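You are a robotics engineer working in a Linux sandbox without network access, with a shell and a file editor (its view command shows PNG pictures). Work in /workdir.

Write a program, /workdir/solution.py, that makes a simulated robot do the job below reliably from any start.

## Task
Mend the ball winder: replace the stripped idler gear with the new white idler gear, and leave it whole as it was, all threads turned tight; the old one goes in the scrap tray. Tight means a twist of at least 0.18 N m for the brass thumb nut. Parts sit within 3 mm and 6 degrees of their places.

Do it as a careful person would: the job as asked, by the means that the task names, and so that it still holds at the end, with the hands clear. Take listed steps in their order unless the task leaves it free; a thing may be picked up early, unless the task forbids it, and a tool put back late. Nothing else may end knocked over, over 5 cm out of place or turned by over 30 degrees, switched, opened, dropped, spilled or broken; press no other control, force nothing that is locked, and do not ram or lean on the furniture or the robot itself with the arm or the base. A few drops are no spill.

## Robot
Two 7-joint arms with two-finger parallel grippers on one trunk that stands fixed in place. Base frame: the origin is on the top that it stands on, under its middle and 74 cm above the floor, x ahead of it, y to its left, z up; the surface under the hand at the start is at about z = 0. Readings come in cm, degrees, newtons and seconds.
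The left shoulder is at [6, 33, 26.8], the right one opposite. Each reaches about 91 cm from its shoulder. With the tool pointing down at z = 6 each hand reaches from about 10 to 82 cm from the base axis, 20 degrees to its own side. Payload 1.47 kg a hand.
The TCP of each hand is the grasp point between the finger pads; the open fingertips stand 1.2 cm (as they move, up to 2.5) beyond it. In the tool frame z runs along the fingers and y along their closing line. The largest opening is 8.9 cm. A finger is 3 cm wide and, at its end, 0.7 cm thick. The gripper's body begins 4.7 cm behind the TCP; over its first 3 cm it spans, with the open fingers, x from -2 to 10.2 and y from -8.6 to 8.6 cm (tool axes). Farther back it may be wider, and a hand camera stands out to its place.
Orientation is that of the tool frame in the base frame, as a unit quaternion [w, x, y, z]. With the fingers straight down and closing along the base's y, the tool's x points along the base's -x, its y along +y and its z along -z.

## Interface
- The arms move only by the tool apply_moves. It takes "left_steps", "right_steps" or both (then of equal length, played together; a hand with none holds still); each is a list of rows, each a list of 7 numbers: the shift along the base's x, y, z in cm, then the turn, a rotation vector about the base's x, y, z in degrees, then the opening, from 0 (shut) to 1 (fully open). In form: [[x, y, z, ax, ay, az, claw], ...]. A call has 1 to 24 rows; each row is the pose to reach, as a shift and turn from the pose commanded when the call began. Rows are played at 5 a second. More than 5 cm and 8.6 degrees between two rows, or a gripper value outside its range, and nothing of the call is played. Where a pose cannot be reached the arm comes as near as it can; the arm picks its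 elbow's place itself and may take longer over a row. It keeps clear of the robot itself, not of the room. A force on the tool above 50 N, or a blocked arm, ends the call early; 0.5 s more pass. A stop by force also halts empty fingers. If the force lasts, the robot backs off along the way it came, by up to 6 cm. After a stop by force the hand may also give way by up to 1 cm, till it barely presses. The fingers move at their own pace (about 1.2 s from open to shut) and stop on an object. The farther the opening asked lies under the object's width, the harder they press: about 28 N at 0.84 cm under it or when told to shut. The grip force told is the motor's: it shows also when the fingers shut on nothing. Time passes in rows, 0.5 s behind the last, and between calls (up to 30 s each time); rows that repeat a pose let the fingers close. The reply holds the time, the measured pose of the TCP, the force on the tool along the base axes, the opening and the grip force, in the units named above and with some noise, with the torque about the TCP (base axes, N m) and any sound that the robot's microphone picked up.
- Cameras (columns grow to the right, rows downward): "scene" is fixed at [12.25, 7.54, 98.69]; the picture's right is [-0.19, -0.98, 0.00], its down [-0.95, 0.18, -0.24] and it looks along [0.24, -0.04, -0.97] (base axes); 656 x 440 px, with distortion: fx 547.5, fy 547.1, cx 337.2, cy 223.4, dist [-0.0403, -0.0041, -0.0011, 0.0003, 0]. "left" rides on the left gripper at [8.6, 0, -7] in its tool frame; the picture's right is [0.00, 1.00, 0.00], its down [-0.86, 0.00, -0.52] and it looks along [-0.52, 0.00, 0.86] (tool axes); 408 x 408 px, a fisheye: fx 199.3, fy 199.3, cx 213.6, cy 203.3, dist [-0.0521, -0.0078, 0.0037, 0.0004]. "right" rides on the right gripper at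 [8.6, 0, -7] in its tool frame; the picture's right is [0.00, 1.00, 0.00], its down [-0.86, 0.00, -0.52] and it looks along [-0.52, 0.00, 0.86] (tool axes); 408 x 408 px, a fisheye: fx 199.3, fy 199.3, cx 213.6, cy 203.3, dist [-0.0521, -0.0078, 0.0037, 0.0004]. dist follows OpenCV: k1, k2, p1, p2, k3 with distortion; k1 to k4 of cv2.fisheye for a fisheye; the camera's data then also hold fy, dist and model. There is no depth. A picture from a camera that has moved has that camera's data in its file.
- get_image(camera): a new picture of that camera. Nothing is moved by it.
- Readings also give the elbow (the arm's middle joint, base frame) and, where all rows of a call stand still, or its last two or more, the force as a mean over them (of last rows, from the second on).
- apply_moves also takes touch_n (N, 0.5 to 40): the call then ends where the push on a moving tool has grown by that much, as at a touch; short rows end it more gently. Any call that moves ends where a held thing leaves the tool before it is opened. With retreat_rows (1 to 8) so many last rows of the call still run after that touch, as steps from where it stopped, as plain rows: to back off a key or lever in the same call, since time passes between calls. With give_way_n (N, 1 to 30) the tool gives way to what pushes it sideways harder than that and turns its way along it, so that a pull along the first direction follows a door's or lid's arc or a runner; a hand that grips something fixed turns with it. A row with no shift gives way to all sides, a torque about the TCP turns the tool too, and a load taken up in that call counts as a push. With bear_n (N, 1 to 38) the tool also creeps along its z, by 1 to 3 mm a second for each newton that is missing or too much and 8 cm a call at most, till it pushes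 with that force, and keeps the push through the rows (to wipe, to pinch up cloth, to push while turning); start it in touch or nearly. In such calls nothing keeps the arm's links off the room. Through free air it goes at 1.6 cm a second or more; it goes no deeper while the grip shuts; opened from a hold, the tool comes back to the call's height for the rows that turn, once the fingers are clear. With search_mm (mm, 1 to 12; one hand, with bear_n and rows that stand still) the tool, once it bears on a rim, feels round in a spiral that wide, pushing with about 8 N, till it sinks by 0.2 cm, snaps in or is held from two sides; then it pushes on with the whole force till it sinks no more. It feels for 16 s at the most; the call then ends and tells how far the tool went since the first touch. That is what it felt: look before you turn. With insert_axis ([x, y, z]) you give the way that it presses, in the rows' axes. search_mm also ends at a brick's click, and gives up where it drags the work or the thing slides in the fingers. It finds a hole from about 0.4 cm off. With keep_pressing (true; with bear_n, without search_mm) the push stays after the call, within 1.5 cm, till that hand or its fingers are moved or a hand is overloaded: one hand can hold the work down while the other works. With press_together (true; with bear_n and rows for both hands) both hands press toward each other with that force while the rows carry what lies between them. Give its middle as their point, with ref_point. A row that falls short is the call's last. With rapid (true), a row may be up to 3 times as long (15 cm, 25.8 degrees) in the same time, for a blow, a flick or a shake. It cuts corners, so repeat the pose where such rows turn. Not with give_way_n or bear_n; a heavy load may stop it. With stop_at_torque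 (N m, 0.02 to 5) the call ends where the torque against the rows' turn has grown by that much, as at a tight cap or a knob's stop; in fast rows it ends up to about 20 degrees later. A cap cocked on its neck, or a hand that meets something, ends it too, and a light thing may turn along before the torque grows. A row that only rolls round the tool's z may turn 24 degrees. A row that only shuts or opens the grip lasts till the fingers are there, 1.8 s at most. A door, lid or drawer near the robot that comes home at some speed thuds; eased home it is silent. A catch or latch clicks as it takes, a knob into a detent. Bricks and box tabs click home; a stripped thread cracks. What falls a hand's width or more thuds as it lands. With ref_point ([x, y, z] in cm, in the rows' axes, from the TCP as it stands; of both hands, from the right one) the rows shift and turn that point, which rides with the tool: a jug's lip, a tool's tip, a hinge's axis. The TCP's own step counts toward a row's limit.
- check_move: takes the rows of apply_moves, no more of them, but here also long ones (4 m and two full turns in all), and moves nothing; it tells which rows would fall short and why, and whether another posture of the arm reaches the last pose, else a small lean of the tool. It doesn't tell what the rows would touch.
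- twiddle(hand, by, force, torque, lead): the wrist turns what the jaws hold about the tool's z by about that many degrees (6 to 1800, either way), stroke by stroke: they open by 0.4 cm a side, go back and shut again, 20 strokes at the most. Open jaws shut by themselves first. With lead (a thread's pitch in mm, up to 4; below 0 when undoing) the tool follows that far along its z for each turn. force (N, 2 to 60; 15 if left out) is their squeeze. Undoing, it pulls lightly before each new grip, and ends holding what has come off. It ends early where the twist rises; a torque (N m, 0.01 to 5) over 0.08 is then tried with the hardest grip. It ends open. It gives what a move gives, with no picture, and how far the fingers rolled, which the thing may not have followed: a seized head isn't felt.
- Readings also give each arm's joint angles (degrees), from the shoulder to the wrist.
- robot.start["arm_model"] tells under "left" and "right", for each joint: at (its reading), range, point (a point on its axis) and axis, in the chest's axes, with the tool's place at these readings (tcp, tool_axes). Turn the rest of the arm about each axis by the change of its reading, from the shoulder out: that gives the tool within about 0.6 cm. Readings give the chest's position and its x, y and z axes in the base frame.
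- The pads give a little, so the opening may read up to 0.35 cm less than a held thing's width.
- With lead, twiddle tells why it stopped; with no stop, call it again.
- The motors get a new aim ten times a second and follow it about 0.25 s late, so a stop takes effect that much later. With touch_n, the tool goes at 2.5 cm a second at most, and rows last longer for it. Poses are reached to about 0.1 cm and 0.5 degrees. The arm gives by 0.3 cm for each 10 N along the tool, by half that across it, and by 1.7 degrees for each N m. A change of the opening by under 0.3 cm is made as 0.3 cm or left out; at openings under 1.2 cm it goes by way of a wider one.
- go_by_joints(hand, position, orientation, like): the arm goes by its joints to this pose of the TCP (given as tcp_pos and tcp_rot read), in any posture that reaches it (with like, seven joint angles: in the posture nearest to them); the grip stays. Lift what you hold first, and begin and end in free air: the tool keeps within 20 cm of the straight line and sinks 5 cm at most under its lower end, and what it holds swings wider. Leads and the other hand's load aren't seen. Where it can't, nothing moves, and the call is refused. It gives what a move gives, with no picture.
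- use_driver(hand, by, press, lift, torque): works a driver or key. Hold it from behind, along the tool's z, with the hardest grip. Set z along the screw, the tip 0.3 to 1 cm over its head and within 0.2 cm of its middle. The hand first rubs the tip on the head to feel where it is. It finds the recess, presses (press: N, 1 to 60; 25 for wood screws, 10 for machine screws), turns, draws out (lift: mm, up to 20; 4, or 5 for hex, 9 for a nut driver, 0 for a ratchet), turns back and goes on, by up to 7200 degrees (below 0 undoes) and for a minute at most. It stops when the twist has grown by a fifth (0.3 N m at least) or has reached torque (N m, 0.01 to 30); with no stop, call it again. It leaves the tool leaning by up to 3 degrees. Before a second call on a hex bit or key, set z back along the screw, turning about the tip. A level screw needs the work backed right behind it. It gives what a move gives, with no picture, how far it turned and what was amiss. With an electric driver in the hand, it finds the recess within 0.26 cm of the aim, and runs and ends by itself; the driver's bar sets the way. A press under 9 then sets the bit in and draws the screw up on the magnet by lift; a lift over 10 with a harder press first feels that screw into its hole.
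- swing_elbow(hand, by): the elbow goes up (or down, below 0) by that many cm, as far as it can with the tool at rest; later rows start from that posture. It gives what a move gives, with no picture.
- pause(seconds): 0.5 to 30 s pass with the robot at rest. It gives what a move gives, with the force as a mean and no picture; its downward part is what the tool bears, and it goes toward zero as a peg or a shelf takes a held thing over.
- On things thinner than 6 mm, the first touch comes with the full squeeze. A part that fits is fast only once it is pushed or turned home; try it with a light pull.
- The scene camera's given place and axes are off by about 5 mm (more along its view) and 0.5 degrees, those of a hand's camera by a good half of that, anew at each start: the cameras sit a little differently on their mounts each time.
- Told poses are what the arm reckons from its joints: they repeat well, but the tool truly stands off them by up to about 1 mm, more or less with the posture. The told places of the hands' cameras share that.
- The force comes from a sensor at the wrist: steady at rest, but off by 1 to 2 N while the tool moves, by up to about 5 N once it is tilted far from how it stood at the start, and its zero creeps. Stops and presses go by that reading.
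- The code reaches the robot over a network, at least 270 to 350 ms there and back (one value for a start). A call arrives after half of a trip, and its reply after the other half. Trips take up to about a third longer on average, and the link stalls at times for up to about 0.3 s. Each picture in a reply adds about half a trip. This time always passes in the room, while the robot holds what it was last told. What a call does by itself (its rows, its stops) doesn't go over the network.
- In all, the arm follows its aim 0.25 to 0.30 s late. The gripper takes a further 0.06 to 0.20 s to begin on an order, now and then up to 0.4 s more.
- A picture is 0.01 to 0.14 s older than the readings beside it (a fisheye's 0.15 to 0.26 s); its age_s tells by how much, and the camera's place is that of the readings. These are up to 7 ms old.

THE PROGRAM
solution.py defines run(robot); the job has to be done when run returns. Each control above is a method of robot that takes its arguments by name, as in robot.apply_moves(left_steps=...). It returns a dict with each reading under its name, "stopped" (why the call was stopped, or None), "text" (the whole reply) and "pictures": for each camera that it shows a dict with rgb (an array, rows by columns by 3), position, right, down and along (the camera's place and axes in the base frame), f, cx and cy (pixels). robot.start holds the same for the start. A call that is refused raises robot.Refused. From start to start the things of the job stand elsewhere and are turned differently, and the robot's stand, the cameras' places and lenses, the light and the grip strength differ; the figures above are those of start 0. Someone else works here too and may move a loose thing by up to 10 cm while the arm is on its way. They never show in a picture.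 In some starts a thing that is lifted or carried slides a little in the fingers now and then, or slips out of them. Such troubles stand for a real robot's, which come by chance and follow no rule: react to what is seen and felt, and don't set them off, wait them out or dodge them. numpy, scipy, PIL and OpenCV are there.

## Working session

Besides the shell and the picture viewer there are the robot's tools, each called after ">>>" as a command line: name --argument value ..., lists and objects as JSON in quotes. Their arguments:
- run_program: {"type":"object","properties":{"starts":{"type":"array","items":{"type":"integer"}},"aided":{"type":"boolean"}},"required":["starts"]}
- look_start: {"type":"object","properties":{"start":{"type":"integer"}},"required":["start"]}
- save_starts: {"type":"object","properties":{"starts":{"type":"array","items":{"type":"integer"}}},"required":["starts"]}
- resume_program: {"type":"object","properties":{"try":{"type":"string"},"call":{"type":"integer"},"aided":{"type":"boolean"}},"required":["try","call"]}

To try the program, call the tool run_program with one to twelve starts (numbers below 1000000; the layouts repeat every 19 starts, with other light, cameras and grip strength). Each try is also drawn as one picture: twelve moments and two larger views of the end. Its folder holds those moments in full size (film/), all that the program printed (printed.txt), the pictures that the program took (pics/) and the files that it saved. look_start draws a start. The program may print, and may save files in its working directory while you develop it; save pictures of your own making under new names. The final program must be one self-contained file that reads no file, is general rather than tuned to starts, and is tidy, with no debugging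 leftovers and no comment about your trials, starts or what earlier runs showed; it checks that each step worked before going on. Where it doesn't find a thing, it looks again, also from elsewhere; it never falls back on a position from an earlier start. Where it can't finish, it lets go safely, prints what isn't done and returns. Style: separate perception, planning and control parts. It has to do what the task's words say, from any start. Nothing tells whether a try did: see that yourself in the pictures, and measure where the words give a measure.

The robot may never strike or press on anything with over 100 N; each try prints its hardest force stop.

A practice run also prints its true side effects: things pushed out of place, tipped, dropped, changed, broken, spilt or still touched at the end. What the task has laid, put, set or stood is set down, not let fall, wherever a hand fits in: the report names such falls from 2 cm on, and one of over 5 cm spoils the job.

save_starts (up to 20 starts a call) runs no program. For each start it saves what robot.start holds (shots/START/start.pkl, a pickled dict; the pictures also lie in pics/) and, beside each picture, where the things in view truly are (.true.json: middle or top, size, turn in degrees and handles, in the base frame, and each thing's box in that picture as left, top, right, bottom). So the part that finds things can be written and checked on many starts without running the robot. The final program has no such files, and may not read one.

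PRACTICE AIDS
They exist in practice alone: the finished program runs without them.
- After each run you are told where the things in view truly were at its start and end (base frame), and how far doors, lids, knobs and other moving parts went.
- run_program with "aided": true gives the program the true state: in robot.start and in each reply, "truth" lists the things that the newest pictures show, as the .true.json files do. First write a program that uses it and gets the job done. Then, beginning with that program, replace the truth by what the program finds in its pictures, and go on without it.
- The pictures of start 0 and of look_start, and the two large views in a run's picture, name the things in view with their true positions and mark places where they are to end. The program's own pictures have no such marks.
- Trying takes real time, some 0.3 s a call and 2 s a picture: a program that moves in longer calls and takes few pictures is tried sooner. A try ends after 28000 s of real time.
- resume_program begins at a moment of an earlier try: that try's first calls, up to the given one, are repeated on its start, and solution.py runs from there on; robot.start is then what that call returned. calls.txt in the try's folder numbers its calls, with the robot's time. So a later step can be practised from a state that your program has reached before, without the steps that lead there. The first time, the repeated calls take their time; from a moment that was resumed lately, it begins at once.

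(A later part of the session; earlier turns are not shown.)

```bash
cd /workdir && cat src/70_job.py src/60_arm.py
```

```text
# ----------------------------------------------------------------------------
# Control: the job
# ----------------------------------------------------------------------------

ATTEMPTS = 12


class Repair:
    """The steps of the job in their order; each can be taken up again from whatever state a setback left."""

    def __init__(self, robot):
        self.robot = robot
        self.scene = Scene()
        self.hands = [Fitter(Arm(robot, side), self.scene) for side in ("right", "left")]
        self.wide_views = [hand.arm.view(Pose(), robot.start["pictures"][hand.arm.side]) for hand in self.hands]

    def steps(self):
        scene = self.scene
        return [
            ("finding the winder", self.find_winder),
            ("measuring the winder", self.measure_winder),
            *((f"finding the {thing.name}", self.find, thing) for thing in (scene.new_gear, scene.tray)),
            *((f"taking off the {part.name}", self.take_off, part)
              for part in (scene.cone, scene.crank, *scene.nuts, scene.cover)),
            ("scrapping the stripped gear", self.scrap, scene.old_gear),
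            *((f"fitting the {part.name}", self.fit, part)
              for part in (scene.new_gear, scene.cover, *scene.nuts, scene.crank, scene.cone)),
            ("checking the scrap tray", self.check_tray),
        ]

    def run(self):
        steps = self.steps()
        while steps and self.attempt(*steps[0]):
            steps.pop(0)
        for hand in self.hands:
            self.attempt("clearing the hands", self.clear, hand)
        print("Not done: " + "; ".join(step[0] for step in steps) if steps else "The winder is mended.")

    def attempt(self, name, action, *things):
        for _ in range(ATTEMPTS):
            try:
                for hand in self.hands:
                    hand.get_free()
                action(*things)
                return True
            except (Setback, self.robot.Refused) as trouble:
                print(f"While {name}: {trouble}")
        return False

    # Sharing the work between the hands

    def hand_for(self, point):
        """Of the hands that cover a point, the one nearer to the winder; if none does, the one nearer to it."""
        able = [hand for hand in self.hands if hand.planner.covers(point)]
        aim = self.scene.base.pose.p if able else point
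        return min(able or self.hands, key=lambda hand: hand.planner.distance(aim))

    def make_way(self, hand):
        """The other hand puts down what it holds and steps aside."""
        for other in self.hands:
            if other is not hand:
                if other.held:
                    other.park(hand)
                other.rest()

    def use(self, hand):
        self.make_way(hand)
        if not hand.oriented:
            hand.survey()
        return hand

    def hand_at(self, thing):
        return self.use(self.hand_for(thing.pose.p))

    # Finding

    def find_winder(self):
        """Finds the winder in the first pictures, or else from other places high over the board."""
        places = [(hand, y) for hand in self.hands for y in (hand.arm.shoulder[1], hand.arm.shoulder[1] / 2)]
        while not self.scene.find_winder(self.wide_views):
            if not places:
                raise Setback("the winder is nowhere to be seen")
            hand, y = places.pop(0)
            hand.travel(Pose([36, y, 34], downward(math.copysign(90, y))))
            self.wide_views.append(hand.look())

    def measure_winder(self):
        scene, hand = self.scene, self.hand_for(self.scene.base.pose.p)
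        self.make_way(hand)
        views = hand.survey()
        scene.measure_board(self.wide_views)
        for view in (*views, *self.wide_views):
            scene.judge_light(view)
        scene.measure_crank(views)

    def find(self, thing):
        """Finds a thing that stands on the board, and measures it from close by."""
        scene = self.scene
        if not thing.pose:
            any(scene.search(thing, view, scene.base.pose.p, 50, enough=0.5) for view in self.wide_views)
        for spot in scene.search_spots(thing):
            if self.use(self.hand_for(spot)).find_standing(thing, spot):
                return
        raise Setback(f"the {thing.name} is nowhere to be seen")

    def recover(self, wanted):
        """Finds the parts that have slipped or been knocked over; only the wanted one has to turn up."""
        for part in sorted(self.scene.parts, key=lambda part: part is not wanted):
            if part.lost:
                spots = self.scene.search_spots(part)[:None if part is wanted else 1]
                found = any(self.use(self.hand_for(spot)).find_fallen(part, spot) for spot in spots)
                if part is wanted and not found:
                    raise Setback(f"the {part.name} is nowhere to be seen")
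                part.lost = False

    # Taking apart and putting together

    def grab(self, part):
        """Gets the part into either hand, in any grip, and returns that hand."""
        for hand in self.hands:
            if hand.held is part:
                return self.use(hand)
            if hand.held:
                hand.park()
        self.recover(part)
        hand = self.hand_at(part)
        hand.pick(part)
        return hand

    def take(self, part, taker):
        """Gets the part into that hand in the plain grip, standing it up or handing it over on the way."""
        for _ in range(ATTEMPTS):
            hand = self.grab(part)
            if hand is taker and hand.grasp.plain:
                return
            hand.park(taker)
        raise Setback(f"the {part.name} cannot be taken the right way up")

    def take_off(self, part):
        """Leaves the part standing on a free spot of the board."""
        if part.seated:
            self.make_room(part)
        if not any(self.grab(part).park(self.hand_for(self.scene.base.pose.p)) for _ in range(ATTEMPTS)):
            raise Setback(f"the {part.name} does not stay standing")

    def make_room(self, part):
        obstacle = self.hand_for(self.scene.base.pose.p).planner.obstacle(part)
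        if obstacle:
            self.take_off(obstacle)

    def scrap(self, gear):
        """Stands the gear in the tray, unless it has been seen there."""
        scene = self.scene
        for _ in range(ATTEMPTS):
            if scene.tray.lost:
                self.find(scene.tray)
            if gear.lost:
                self.recover(gear)
            if scene.in_tray(gear) and not any(hand.held for hand in self.hands):
                return
            if gear.seated:
                self.make_room(gear)
            hand = self.hand_for(scene.tray.pose.p)
            self.take(gear, hand)
            hand.set_down(lambda: hand.planner.scrapping(gear, hand.grip), holder=scene.tray)
            scene.measure_tray(hand.look())
        raise Setback(f"the {gear.name} does not stay in the tray")

    def check_tray(self):
        scene = self.scene
        hand = self.hand_at(scene.tray)
        scene.measure_tray(hand.look_at(scene.tray.pose.p, hand.arm.pose.facing, LOOK_HEIGHT))
        self.scrap(scene.old_gear)

    def fit(self, part):
        self.make_room(part)
        hand = self.hand_for(self.scene.base.pose.p)
        self.take(part, hand)
        hand.fit()

    def clear(self, hand):
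        if hand.held:
            hand.park()
        hand.rise(CLEAR_HEIGHT)


def run(robot):
    Repair(robot).run()
# ----------------------------------------------------------------------------
# Control: one arm
# ----------------------------------------------------------------------------

ROWS_PER_CALL = 20
TURN_PER_ROW = 8.0
ROLL_PER_ROW = 23.9


class Setback(Exception):
    """A step did not work and may be tried again."""


class OutOfReach(Setback):
    """The arm has come to the end of a joint, or up against the robot itself."""


def step_between(start, end):
    return np.r_[end.p - start.p, rotation_vector(end.R @ start.R.T)]


class Arm:
    """Moves of one arm, by poses in the base frame."""

    def __init__(self, robot, side):
        self.robot, self.side = robot, side
        self.reply, self.stuck = robot.start, False
        self.posture = [*self.reading("joint angles")[:6].tolist(), 0.0]
        self.claw = min(1.0, self.opening / FULL_OPENING)
        model = robot.start["arm_model"][side]
        self.shoulder = np.array(model["point"][0], float) + robot.start["chest position"]
        self.wrist_sense = -np.sign(np.dot(model["axis"][6], model["tool_axes"][2]))

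    def reading(self, name):
        return np.array(self.reply[f"{self.side}_{name}"], float)

    @property
    def pose(self):
        return Pose(self.reading("tcp_pos"), Rotation.from_quat(np.roll(self.reading("tcp_rot"), -1)).as_matrix())

    @property
    def opening(self):
        return float(self.reading("opening"))

    @property
    def wrist(self):
        """The last joint's angle, counted as the tool turns about the vertical."""
        return self.wrist_sense * self.reading("joint angles")[6]

    def heard(self, sound):
        return any(line.startswith("heard") and sound in line for line in self.reply["text"].splitlines())

    def view(self, mount, picture=None):
        picture = picture or self.robot.get_image(camera=self.side)["pictures"][self.side]
        return View(picture, Body(hand_solids(round(self.opening, 1)), self.pose), mount)

    def rows(self, steps):
        return {f"{self.side}_steps": [[*map(float, step), self.claw] for step in steps]}

    def can_reach(self, target):
        """Whether the arm gets to the target by way of a pose above it."""
        steps = [step_between(self.pose, pose) for pose in (target.raised(9), target)]
        return "short" not in self.robot.check_move(**self.rows(steps))["text"]

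    def play(self, steps, **options):
        """Plays rows of a shift and a turn. Tells whether they ran to their end."""
        self.reply = self.robot.apply_moves(**self.rows(steps), **options)
        self.stuck = "out of reach" in self.reply["text"]
        if self.stuck:
            raise OutOfReach("the hand cannot reach its aim")
        return not self.reply["stopped"]

    def turn_to(self, target):
        """The turn about the vertical that brings the tool to the target and keeps the wrist in range."""
        swing = wrap(heading(target.p - self.shoulder) - heading(self.pose.p - self.shoulder))
        turn = wrap(target.facing - self.pose.facing)
        return min((turn - 360, turn, turn + 360), key=lambda way: abs(self.wrist + way - swing))

    def move(self, target, pace=4.0, turn=None, **options):
        """Goes straight to the target at pace cm a row. Tells whether it got there."""
        start = self.pose
        turn = wrap(target.facing - start.facing) if turn is None else turn
        count = max(1, math.ceil(max(norm(target.p - start.p) / pace, swept_angle(start, target, turn) / TURN_PER_ROW)))
        poses = [between(start, target, turn, i / count) for i in range(count + 1)]
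        for first in range(0, count, ROWS_PER_CALL):
            origin, *rest = poses[first:first + 1 + ROWS_PER_CALL]
            if not self.play([step_between(origin, pose) for pose in rest], **options):
                return False
        return True

    def screw(self, angle, rise=0.0, **options):
        """Turns the tool about its own axis, counter-clockwise from above, while it rises."""
        count = max(1, math.ceil(abs(angle) / ROLL_PER_ROW))
        axis = -self.pose.R[:, 2]
        return self.play([np.r_[axis * rise, axis * angle] * (i + 1) / count for i in range(count)], **options)

    def stay(self, rows, **options):
        return self.play([np.zeros(6)] * rows, **options)

    def aim_opening(self, opening):
        """The fingers go there with the next move."""
        self.claw = min(1.0, opening / FULL_OPENING)

    def set_opening(self, opening):
        self.aim_opening(opening)
        self.stay(2)

    def twiddle(self, **options):
        self.reply = self.robot.twiddle(hand=self.side, **options)
        self.aim_opening(self.opening)

    def unfold(self, target):
        """Goes to the target by its joints, into the posture in which it began."""
        orientation = np.roll(Rotation.from_matrix(target.R).as_quat(), 1)
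        self.stuck = False
        self.reply = self.robot.go_by_joints(hand=self.side, position=target.p.tolist(),
                                             orientation=orientation.tolist(), like=self.posture)

    def right_elbow(self):
        """Brings an elbow that has strayed to one side back over the arm, where the wrist has most room."""
        across = unit(np.cross(UP, self.pose.p - self.shoulder))
        if self.pose.tilt > 170 and abs(across @ (self.reading("elbow") - self.shoulder)) > 17:
            self.reply = self.robot.swing_elbow(hand=self.side, by=25)
```

```bash
cd /workdir && cat src/50_plan.py src/55_planner.py
```

```text
# ----------------------------------------------------------------------------
# Planning: the hand and the room it needs
# ----------------------------------------------------------------------------

GRIPPER_BODY = Block(-2, 10.2, -8.6, 8.6, -9, -4.7)
WRIST = (Round(-30, -9, 5.5), Round(-30, -21, 6, x=-7.6))
LEANS = np.arange(-40, 61, 5)
LONGEST_DROP = 0.7


@dataclass
class Grasp:
    """Where the tool closes, on what width and from what opening. A plain one serves for fitting the part."""
    tool: Pose
    width: float
    gap: float
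    plain: bool = True


@functools.cache
def hand_cloud(opening, spacing=0.9):
    """Points all through the hand, in the tool frame."""
    fingers = [fill(solid, spacing) for solid in hand_solids(opening)[1:]]
    return np.concatenate([*fingers, fill(GRIPPER_BODY, 0.9), *(fill(solid, 1.5) for solid in WRIST)])


@functools.cache
def hand_corners(opening):
    return Body((*hand_solids(opening)[1:], GRIPPER_BODY, *WRIST), Pose()).corners()


class Terrain:
    """The height of the given points over each spot of the table, widened by a margin."""
    CELL = 0.25
    CORNER = np.array([-20.0, -110.0])
    SHAPE = (480, 880)

    def __init__(self, clouds, margin):
        heights = np.full(self.SHAPE, -99.0, np.float32)
        for cloud in clouds:
            np.maximum.at(heights, self.cells(cloud), cloud[:, 2])
        size = 2 * round(margin / self.CELL) + 1
        self.heights = cv2.dilate(heights, cv2.getStructuringElement(cv2.MORPH_ELLIPSE, (size, size)))

    def cells(self, points):
        index = np.round((points[:, :2] - self.CORNER) / self.CELL).astype(int)
        return tuple(np.clip(index, 0, np.array(self.SHAPE) - 1).T)

    def bare(self, points):
        """Which of the points have nothing over or under them."""
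        return self.heights[self.cells(points)] < -90

    def clearance(self, points):
        """How far the points stay above it."""
        return float(np.min(points[:, 2] - self.heights[self.cells(points)]))


def between(start, end, turn, share):
    """A pose on the straight way from start to end, on which the tool turns so far about the vertical."""
    rest = rotation_vector(about_z(-turn) @ end.R @ start.R.T)
    return Pose(start.p + share * (end.p - start.p), about_z(share * turn) @ rotation(share * rest) @ start.R)


def swept(points, shift):
    return np.concatenate([points + share * shift for share in np.linspace(0, 1, 12)])


def swept_angle(start, end, turn):
    return math.hypot(turn, norm(rotation_vector(about_z(-turn) @ end.R @ start.R.T)))


def effort(start, end):
    return norm(end.p - start.p) + 0.1 * abs(wrap(end.facing - start.facing))


def alike(a, b, distance=1.5, angle=20):
    """Whether two poses lie close together, seen from above."""
    return norm((a.p - b.p)[:2]) < distance and norm(rotation_vector(a.R @ b.R.T)) < angle


@dataclass
class Pinch:
    """A line along which the jaws can close, and the points at which each may meet the part."""
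    line: np.ndarray
    contacts: np.ndarray
    cost: float = 0.0

    @property
    def middle(self):
        return self.contacts.mean(axis=(0, 1))

    @property
    def across(self):
        return np.diff(self.contacts.mean(axis=1), axis=0)[0]

    @property
    def width(self):
        return round(abs(float(self.across @ self.line)), 1)

    def bites(self, tool, shifts):
        """How far inside the edges of the pads the contacts lie, for each shift of the tool along its axes."""
        x, _, z = np.moveaxis(tool.inverse()(self.contacts) - shifts[:, None, None], -1, 0)
        return np.minimum(1.5 - np.abs(x), fingertip(self.width) - z).max(axis=2).min(axis=1)


def outer_pinch(points, line, cost):
    """The pinch on the outermost of the points, between which the part may yet turn."""
    along = points @ line
    sides = along < along.min() + 0.05, along > along.max() - 0.05
    return Pinch(line, np.array([[points[side].mean(axis=0)] for side in sides]), cost)


def pinches(part):
    """The ways in which the jaws can close on a part as it lies."""
    pose = part.pose
    band = np.linspace(*part.band, 5)[:, None] * pose.R[:, 2]

    def square(middle, line):
        return Pinch(line, np.array([middle + band + side * part.width / 2 * line for side in (-1, 1)]))

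    if part.solids is COVER:
        sections = [pose([(x, y, z) for y in (-2.7, 2.7) for z in (0, 1.55)]) for x in span(6, 2)]
        return [*(square(pose([x, 0, 0]), pose.R[:, 1]) for x in span(6, 2)),
                *(outer_pinch(section, pose.R @ rotation([roll, 0, 0])[:, 1], 20)
                  for section in sections for roll in (-24, -16, -8, 8, 16, 24))]
    level = [about_z(turn)[:, 0] for turn in range(0, 180, 15)]
    if 15 < pose.tilt < 165:
        lines = [rotation(pose.R[:, 2] * turn) @ unit(np.cross(UP, pose.R[:, 2])) for turn in span(20, 20)]
    else:
        lines = [pose.R @ line for line in level]
    found = [square(pose.p, line) for line in lines]
    if part.solids is CRANK:
        ends = pose([[(1.58, 0, z) for z in (1.6, 1.9, 2.2)], [(-4.37, y, 2.07) for y in (-0.3, 0, 0.3)]])
        found += [Pinch(pose.R @ about_z(turn)[:, 0], ends, 10) for turn in span(10, 10)]
    lines = level + [pose.R[:, 2]] * (60 < pose.tilt < 120)
    outer = [outer_pinch(part.body.corners(), line, 200) for line in lines]
    return found + [pinch for pinch in outer if pinch.width > 0.85 * norm(pinch.across)]


def stances(part, grip, width, shifts):
    """The leans of the tool with which it may bring a held part down to a floor.

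    Gives the leans, and their costs and the tool's heights for each shift of the tool against the part.
    A part that cannot be stood up is best laid on its side, from where the next grip can stand it up.
    """
    axis = grip.R[:, 2]
    leans = np.r_[np.clip(math.degrees(math.atan2(axis[0], -axis[2])), LEANS[0], LEANS[-1]), LEANS]
    ups = np.c_[np.sin(np.radians(leans)), np.zeros(len(leans)), -np.cos(np.radians(leans))]
    tilts = np.degrees(np.arccos(np.clip(ups @ axis, -1, 1)))
    depths = shifts @ ups.T - (np.r_[part.shape.at(grip).corners(), [grip.p]] @ ups.T).min(axis=0)
    drops = np.maximum(0.1 - (hand_corners(width) @ ups.T).min(axis=0) - depths, 0)
    costs = np.where(tilts < part.steady, tilts, 100 + np.abs(tilts - 90)) + 20 * drops + 0.2 * np.abs(leans)
    return leans, np.where(drops < LONGEST_DROP, costs, np.inf), depths + drops


# ----------------------------------------------------------------------------
# Planning: grips, places and ways
# ----------------------------------------------------------------------------

WRIST_BEHIND, WRIST_ASIDE = 24.7, 7.6
ARM_SPAN = (14.5, 62.0)
WRIST_ROOM = 135.0
TRUNK_FRONT = 16.0
SHOULDER_ROOM = 21.0
BACKDROP_HEIGHT = 28.0


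class Planner:
    """Plans for the hand at one shoulder."""

    def __init__(self, scene, shoulder):
        self.scene = scene
        self.shoulder = shoulder

    # Reach and room

    def bearing(self, point):
        return heading(point - self.shoulder)

    def distance(self, point):
        return norm((point - self.shoulder)[:2])

    def reaches(self, tool, slack=0.0):
        """Whether the arm can hold the tool there; with slack, it may come that much nearer to the robot itself."""
        axis = tool.R[:, 2]
        wrist = tool.p - WRIST_BEHIND * axis
        way = wrist - self.shoulder
        along = way @ axis
        stretch = math.hypot(along, norm(way - along * axis) - WRIST_ASIDE)
        return (ARM_SPAN[0] < stretch < ARM_SPAN[1] and min(tool.p[0], wrist[0]) + slack > TRUNK_FRONT
                and min(self.distance(wrist) + slack, self.distance(wrist * (1, -1, 1))) > SHOULDER_ROOM
                and abs(wrap(tool.facing - self.bearing(tool.p))) < WRIST_ROOM)

    def covers(self, point):
        """Whether the hand can work from above at a point."""
        return all(self.reaches(Pose(at_height(point, z), downward(self.bearing(point)))) for z in (3.5, 14))

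    def backdrop(self):
        """A wall for the leaflet and whatever else stands behind the board."""
        board = self.scene.board.pose
        if board is None:
            return np.zeros((0, 3))
        x, y = np.meshgrid(span(45, 0.4), BOARD[0].y1 + np.arange(1, 15, 0.4))
        return board(np.c_[x.ravel(), y.ravel(), np.full(x.size, BACKDROP_HEIGHT)])

    def terrain(self, margin, *without, extra=()):
        bodies = [*(thing.bulk for thing in self.scene.things(*without)), *extra]
        return Terrain([*(body.cloud() for body in bodies), self.backdrop()], margin)

    def travel_height(self, start, end, turn, opening, held=None, grip=None):
        """The least height of the TCP at which hand and load pass over everything."""
        cloud = hand_cloud(round(opening, 1))
        if held:
            cloud = np.r_[cloud, held.shape.at(grip).cloud(0.8)]
        terrain = self.terrain(1.0, held)
        count = 2 + int(norm(end.p - start.p) + swept_angle(start, end, turn) / 5)
        clouds = [between(start, end, turn, share).level_with(0)(cloud) for share in np.linspace(0, 1, count)]
        return 1.0 + max(max(-terrain.clearance(points), BOARD_TOP + 0.5 - points[:, 2].min()) for points in clouds)

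    def lookout(self, point, facing, height):
        """The pose nearest to one over the point that the hand can take."""
        wall, cloud = Terrain([self.backdrop()], 1.5), hand_cloud(FULL_OPENING)
        for spot in nearest_first(Pose(point), 60, 60, 2, point):
            bearing = self.bearing(spot)
            aside = np.clip(wrap(facing - bearing), 10 - WRIST_ROOM, WRIST_ROOM - 10)
            tool = Pose(at_height(spot, height), downward(bearing + aside))
            if self.reaches(tool) and wall.clearance(tool(cloud)) > 0:
                return tool
        return self.home()

    def home(self):
        """A pose in free air straight ahead of the shoulder."""
        return Pose(at_height(self.shoulder + (27, 0, 0), 33), downward(0))

    def resting(self):
        """A pose out of the other hand's way."""
        point = np.array([30.0, math.copysign(55, self.shoulder[1]), 33.0])
        return Pose(point, downward(self.bearing(point)))

    # Grips

    def side(self, part):
        """Which way round the plain grip takes a part, so that the wrist has room at its seat."""
        return 0 if abs(wrap(self.scene.seat_of(part).yaw - self.bearing(self.scene.base.pose.p))) < 100 else 180

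    def plain_tool(self, part, pose):
        return Pose(pose.p + part.hold * UP, downward(pose.yaw + self.side(part)))

    def grip_on(self, part, tool):
        """The pose of a held part in the tool frame; a round one counts as turned with the tool."""
        grip = tool.inverse() @ part.pose
        return grip if part.period else grip @ Pose(R=about_z(heading(grip.R[1]) + 90 + self.side(part)))

    def grasp(self, part):
        """The plain grip on a standing part, or None if it lies over or there is no room for the hand."""
        if part.seated:
            return Grasp(self.plain_tool(part, part.pose), part.width, part.gap)
        if part.pose.tilt > 8:
            return None
        along = self.scene.seat_of(part).yaw
        yaws = [part.pose.yaw] if part.period else [along + turn for turn in outwards(180, 15)]
        tools = [self.plain_tool(part, Pose(part.pose.p, about_z(yaw))) for yaw in yaws]
        for margin, gap in ((1.0, part.gap), (0.5, part.gap), (0.25, part.width + 1.0)):
            terrain = self.terrain(margin, part)
            for tool in filter(self.reaches, tools):
                if terrain.clearance(tool(hand_cloud(gap, 0.45))) > 0.1:
                    return Grasp(tool, part.width, gap)
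        return None

    def slanted_grasps(self, part):
        """Grips on a part as it lies, one for each attitude of the tool; those that stand it up best come first."""
        shifts = np.array([(x, 0, z) for x in span(1.8, 0.3) for z in np.arange(-0.3, 2.2, 0.15)])
        options = []
        for pinch, sense, lean in itertools.product(pinches(part), (1, -1), LEANS):
            line, width = sense * pinch.line, pinch.width
            down = unit(line * line[2] - UP)
            attitude = np.c_[np.cross(line, down), line, down] @ rotation([0, lean, 0])
            tool = Pose(pinch.middle - fingertip(width) * attitude[:, 2], attitude)
            if not self.reaches(tool, slack=7):
                continue
            corners = tool(np.r_[hand_corners(width), hand_corners(width + 1.2)])
            room = np.min(corners[:, 2] - self.scene.floor(corners, -0.5)) + shifts @ attitude[2]
            bites = pinch.bites(tool, shifts)
            costs = stances(part, tool.inverse() @ part.pose, width, shifts)[1].min(axis=1)
            costs += pinch.cost + 0.3 * abs(lean) + 20 * abs(line[2]) - 40 * np.minimum(bites, 1.1)
            costs += 4 * np.linalg.norm(tool(shifts + fingertip(width) * UP) - part.pose([0, 0, part.waist]), axis=1)
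            usable = (room > 0.15) & (bites > 0.35) & np.isfinite(costs)
            options += [(cost, tool, shift, width) for cost, shift in zip(costs[usable], shifts[usable])]
        terrain, used = self.terrain(0.25, part), set()
        passed = np.concatenate([part.body.cloud(0.6) - depth * UP for depth in (0, 0.8, 1.6, 3, 5)])
        for _, unshifted, shift, width in sorted(options, key=lambda option: option[0]):
            tool, gap = unshifted @ Pose(shift), width + 1.2
            if (unshifted not in used and terrain.clearance(tool(hand_cloud(gap, 0.45))) > 0.15
                    and not Body(hand_solids(gap), tool).holds(passed, 0.15).any()):
                used.add(unshifted)
                yield Grasp(tool, width, gap, plain=False)

    def dragging(self, part):
        """The shut fingers on top of a hemmed-in part and the shift that draws it into the open, or None."""
        cloud, hand = part.body.cloud(0.4), hand_cloud(0, 0.45)
        top = cloud[cloud[:, 2] > cloud[:, 2].max() - 0.1].mean(axis=0)
        tight, wide = (self.terrain(margin, part) for margin in (0.25, 2.5))
        tools = [Pose(top + fingertip(0) * UP, downward(self.bearing(top) + turn)) for turn in outwards(120, 30)]
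        for shift in nearest_first(Pose(), 9, 9, 1, np.zeros(3)):
            moved = cloud + shift
            if (norm(shift) > 2 and wide.bare(moved).all() and self.scene.on_board(moved, 1).all()
                    and tight.clearance(swept(cloud + 0.8 * unit(shift), shift)) > -0.3):
                for tool in filter(self.reaches, tools):
                    if tight.clearance(swept(tool(hand), shift)) > 0.1:
                        return tool, shift
        return None

    def obstacle(self, part):
        """A loose part that is in the way of this one or of the hand at its seat."""
        seat = self.scene.seat_of(part)
        cloud = np.r_[self.plain_tool(part, seat)(hand_cloud(part.gap)), part.shape.at(seat).cloud(0.8)]
        others = self.scene.loose_parts(part)
        return next((other for other in others if Terrain([other.body.cloud()], 0.5).clearance(cloud) < 0.2), None)

    # Places

    def scrapping(self, part, grip):
        """The tool's pose that stands the held part on the floor of the tray, or None."""
        floor = Pose(self.scene.tray.pose.p + TRAY_FLOOR * UP, self.scene.seat_of(part).R)
        terrain, cloud = self.terrain(0.5, part, self.scene.tray), hand_cloud(part.gap)
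        tools = (floor.upright(turn) @ grip.inverse() for turn in outwards(180, 30))
        return next((tool for tool in tools if self.reaches(tool) and terrain.clearance(tool(cloud)) > 0.2), None)

    def parkings(self, part, grip, grasp, near, taker):
        """Poses of the tool that leave the held part where the taker can get it again; the best first."""
        cover, base = self.scene.cover, self.scene.base.pose
        if cover.seated:
            plain = self.grasp(cover)
            cover_grip = self.grip_on(cover, plain.tool)
            for tool in itertools.islice(self.free_places(cover, cover_grip, plain, base.p, self, held=part), 1):
                yield from self.free_places(part, grip, grasp, near, taker, kept=[(cover, tool @ cover_grip)])
        yield from self.free_places(part, grip, grasp, near, taker)

    def free_places(self, part, grip, grasp, near, taker, held=None, kept=()):
        """The nearest free spot of the board for each attitude of the tool; kept are places saved for others."""
        scene = self.scene
        extra = [other.shape.at(pose) for other, pose in kept]
        tight, wide = (self.terrain(margin, part, held, extra=extra) for margin in (1.0, 2.5))
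        visits = [*kept, *((other, other.pose) for other in scene.loose_parts(part, held)),
                  *((other, scene.seat_of(other)) for other in (scene.cover, scene.new_gear)),
                  (scene.old_gear, scene.tray.pose)]
        hands = [self.plain_tool(other, pose if other.period else Pose(pose.p, scene.base.pose.R))
                 (hand_cloud(other.gap)) for other, pose in visits]
        ceiling = Terrain([cloud * (1, 1, -1) for cloud in hands], 1.5)
        own, hand, present = part.shape.cloud(0.8), hand_cloud(grasp.gap), part.pose @ grip.inverse()

        def suits(tool):
            pose = tool @ grip
            cloud = pose(own)
            if not (self.reaches(tool) and scene.on_board(cloud, 1.5).all() and wide.bare(cloud).all()):
                return False
            if pose.tilt < part.steady:
                later = [taker.plain_tool(part, pose.upright())]
            else:
                later = [Pose(tool.p, downward(tool.facing, lean)) for lean in (-35, 60)]
            return (ceiling.clearance(cloud * (1, 1, -1)) > 0.5 and all(map(taker.reaches, later))
                    and all(tight.clearance(visit(hand)) > 0.5 for visit in (tool, *later)))

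        spots = nearest_first(scene.base.pose, 32, 20, 1, near)
        spots = spots[scene.on_board(spots, 2.5) & wide.bare(spots)]
        along = self.plain_tool(part, scene.seat_of(part)).facing
        leans, (costs,), (heights,) = stances(part, grip, grasp.width, np.zeros((1, 3)))

        def nearest(lean, height):
            for turn in (0, 90, -90, 45, -45, 180):
                attitude = downward((along if grasp.plain else present.facing) + turn, lean)
                offset = at_height(attitude @ grip.p, -BOARD_TOP - height)
                tools = (Pose(at_height(spot, 0) - offset, attitude) for spot in spots)
                yield from itertools.islice(filter(suits, tools), 1)

        for _, lean, height in sorted(option for option in zip(costs, leans, heights) if option[0] < np.inf):
            found = nearest(lean, height)
            yield from found if grasp.plain else sorted(found, key=lambda tool: effort(present, tool))
```

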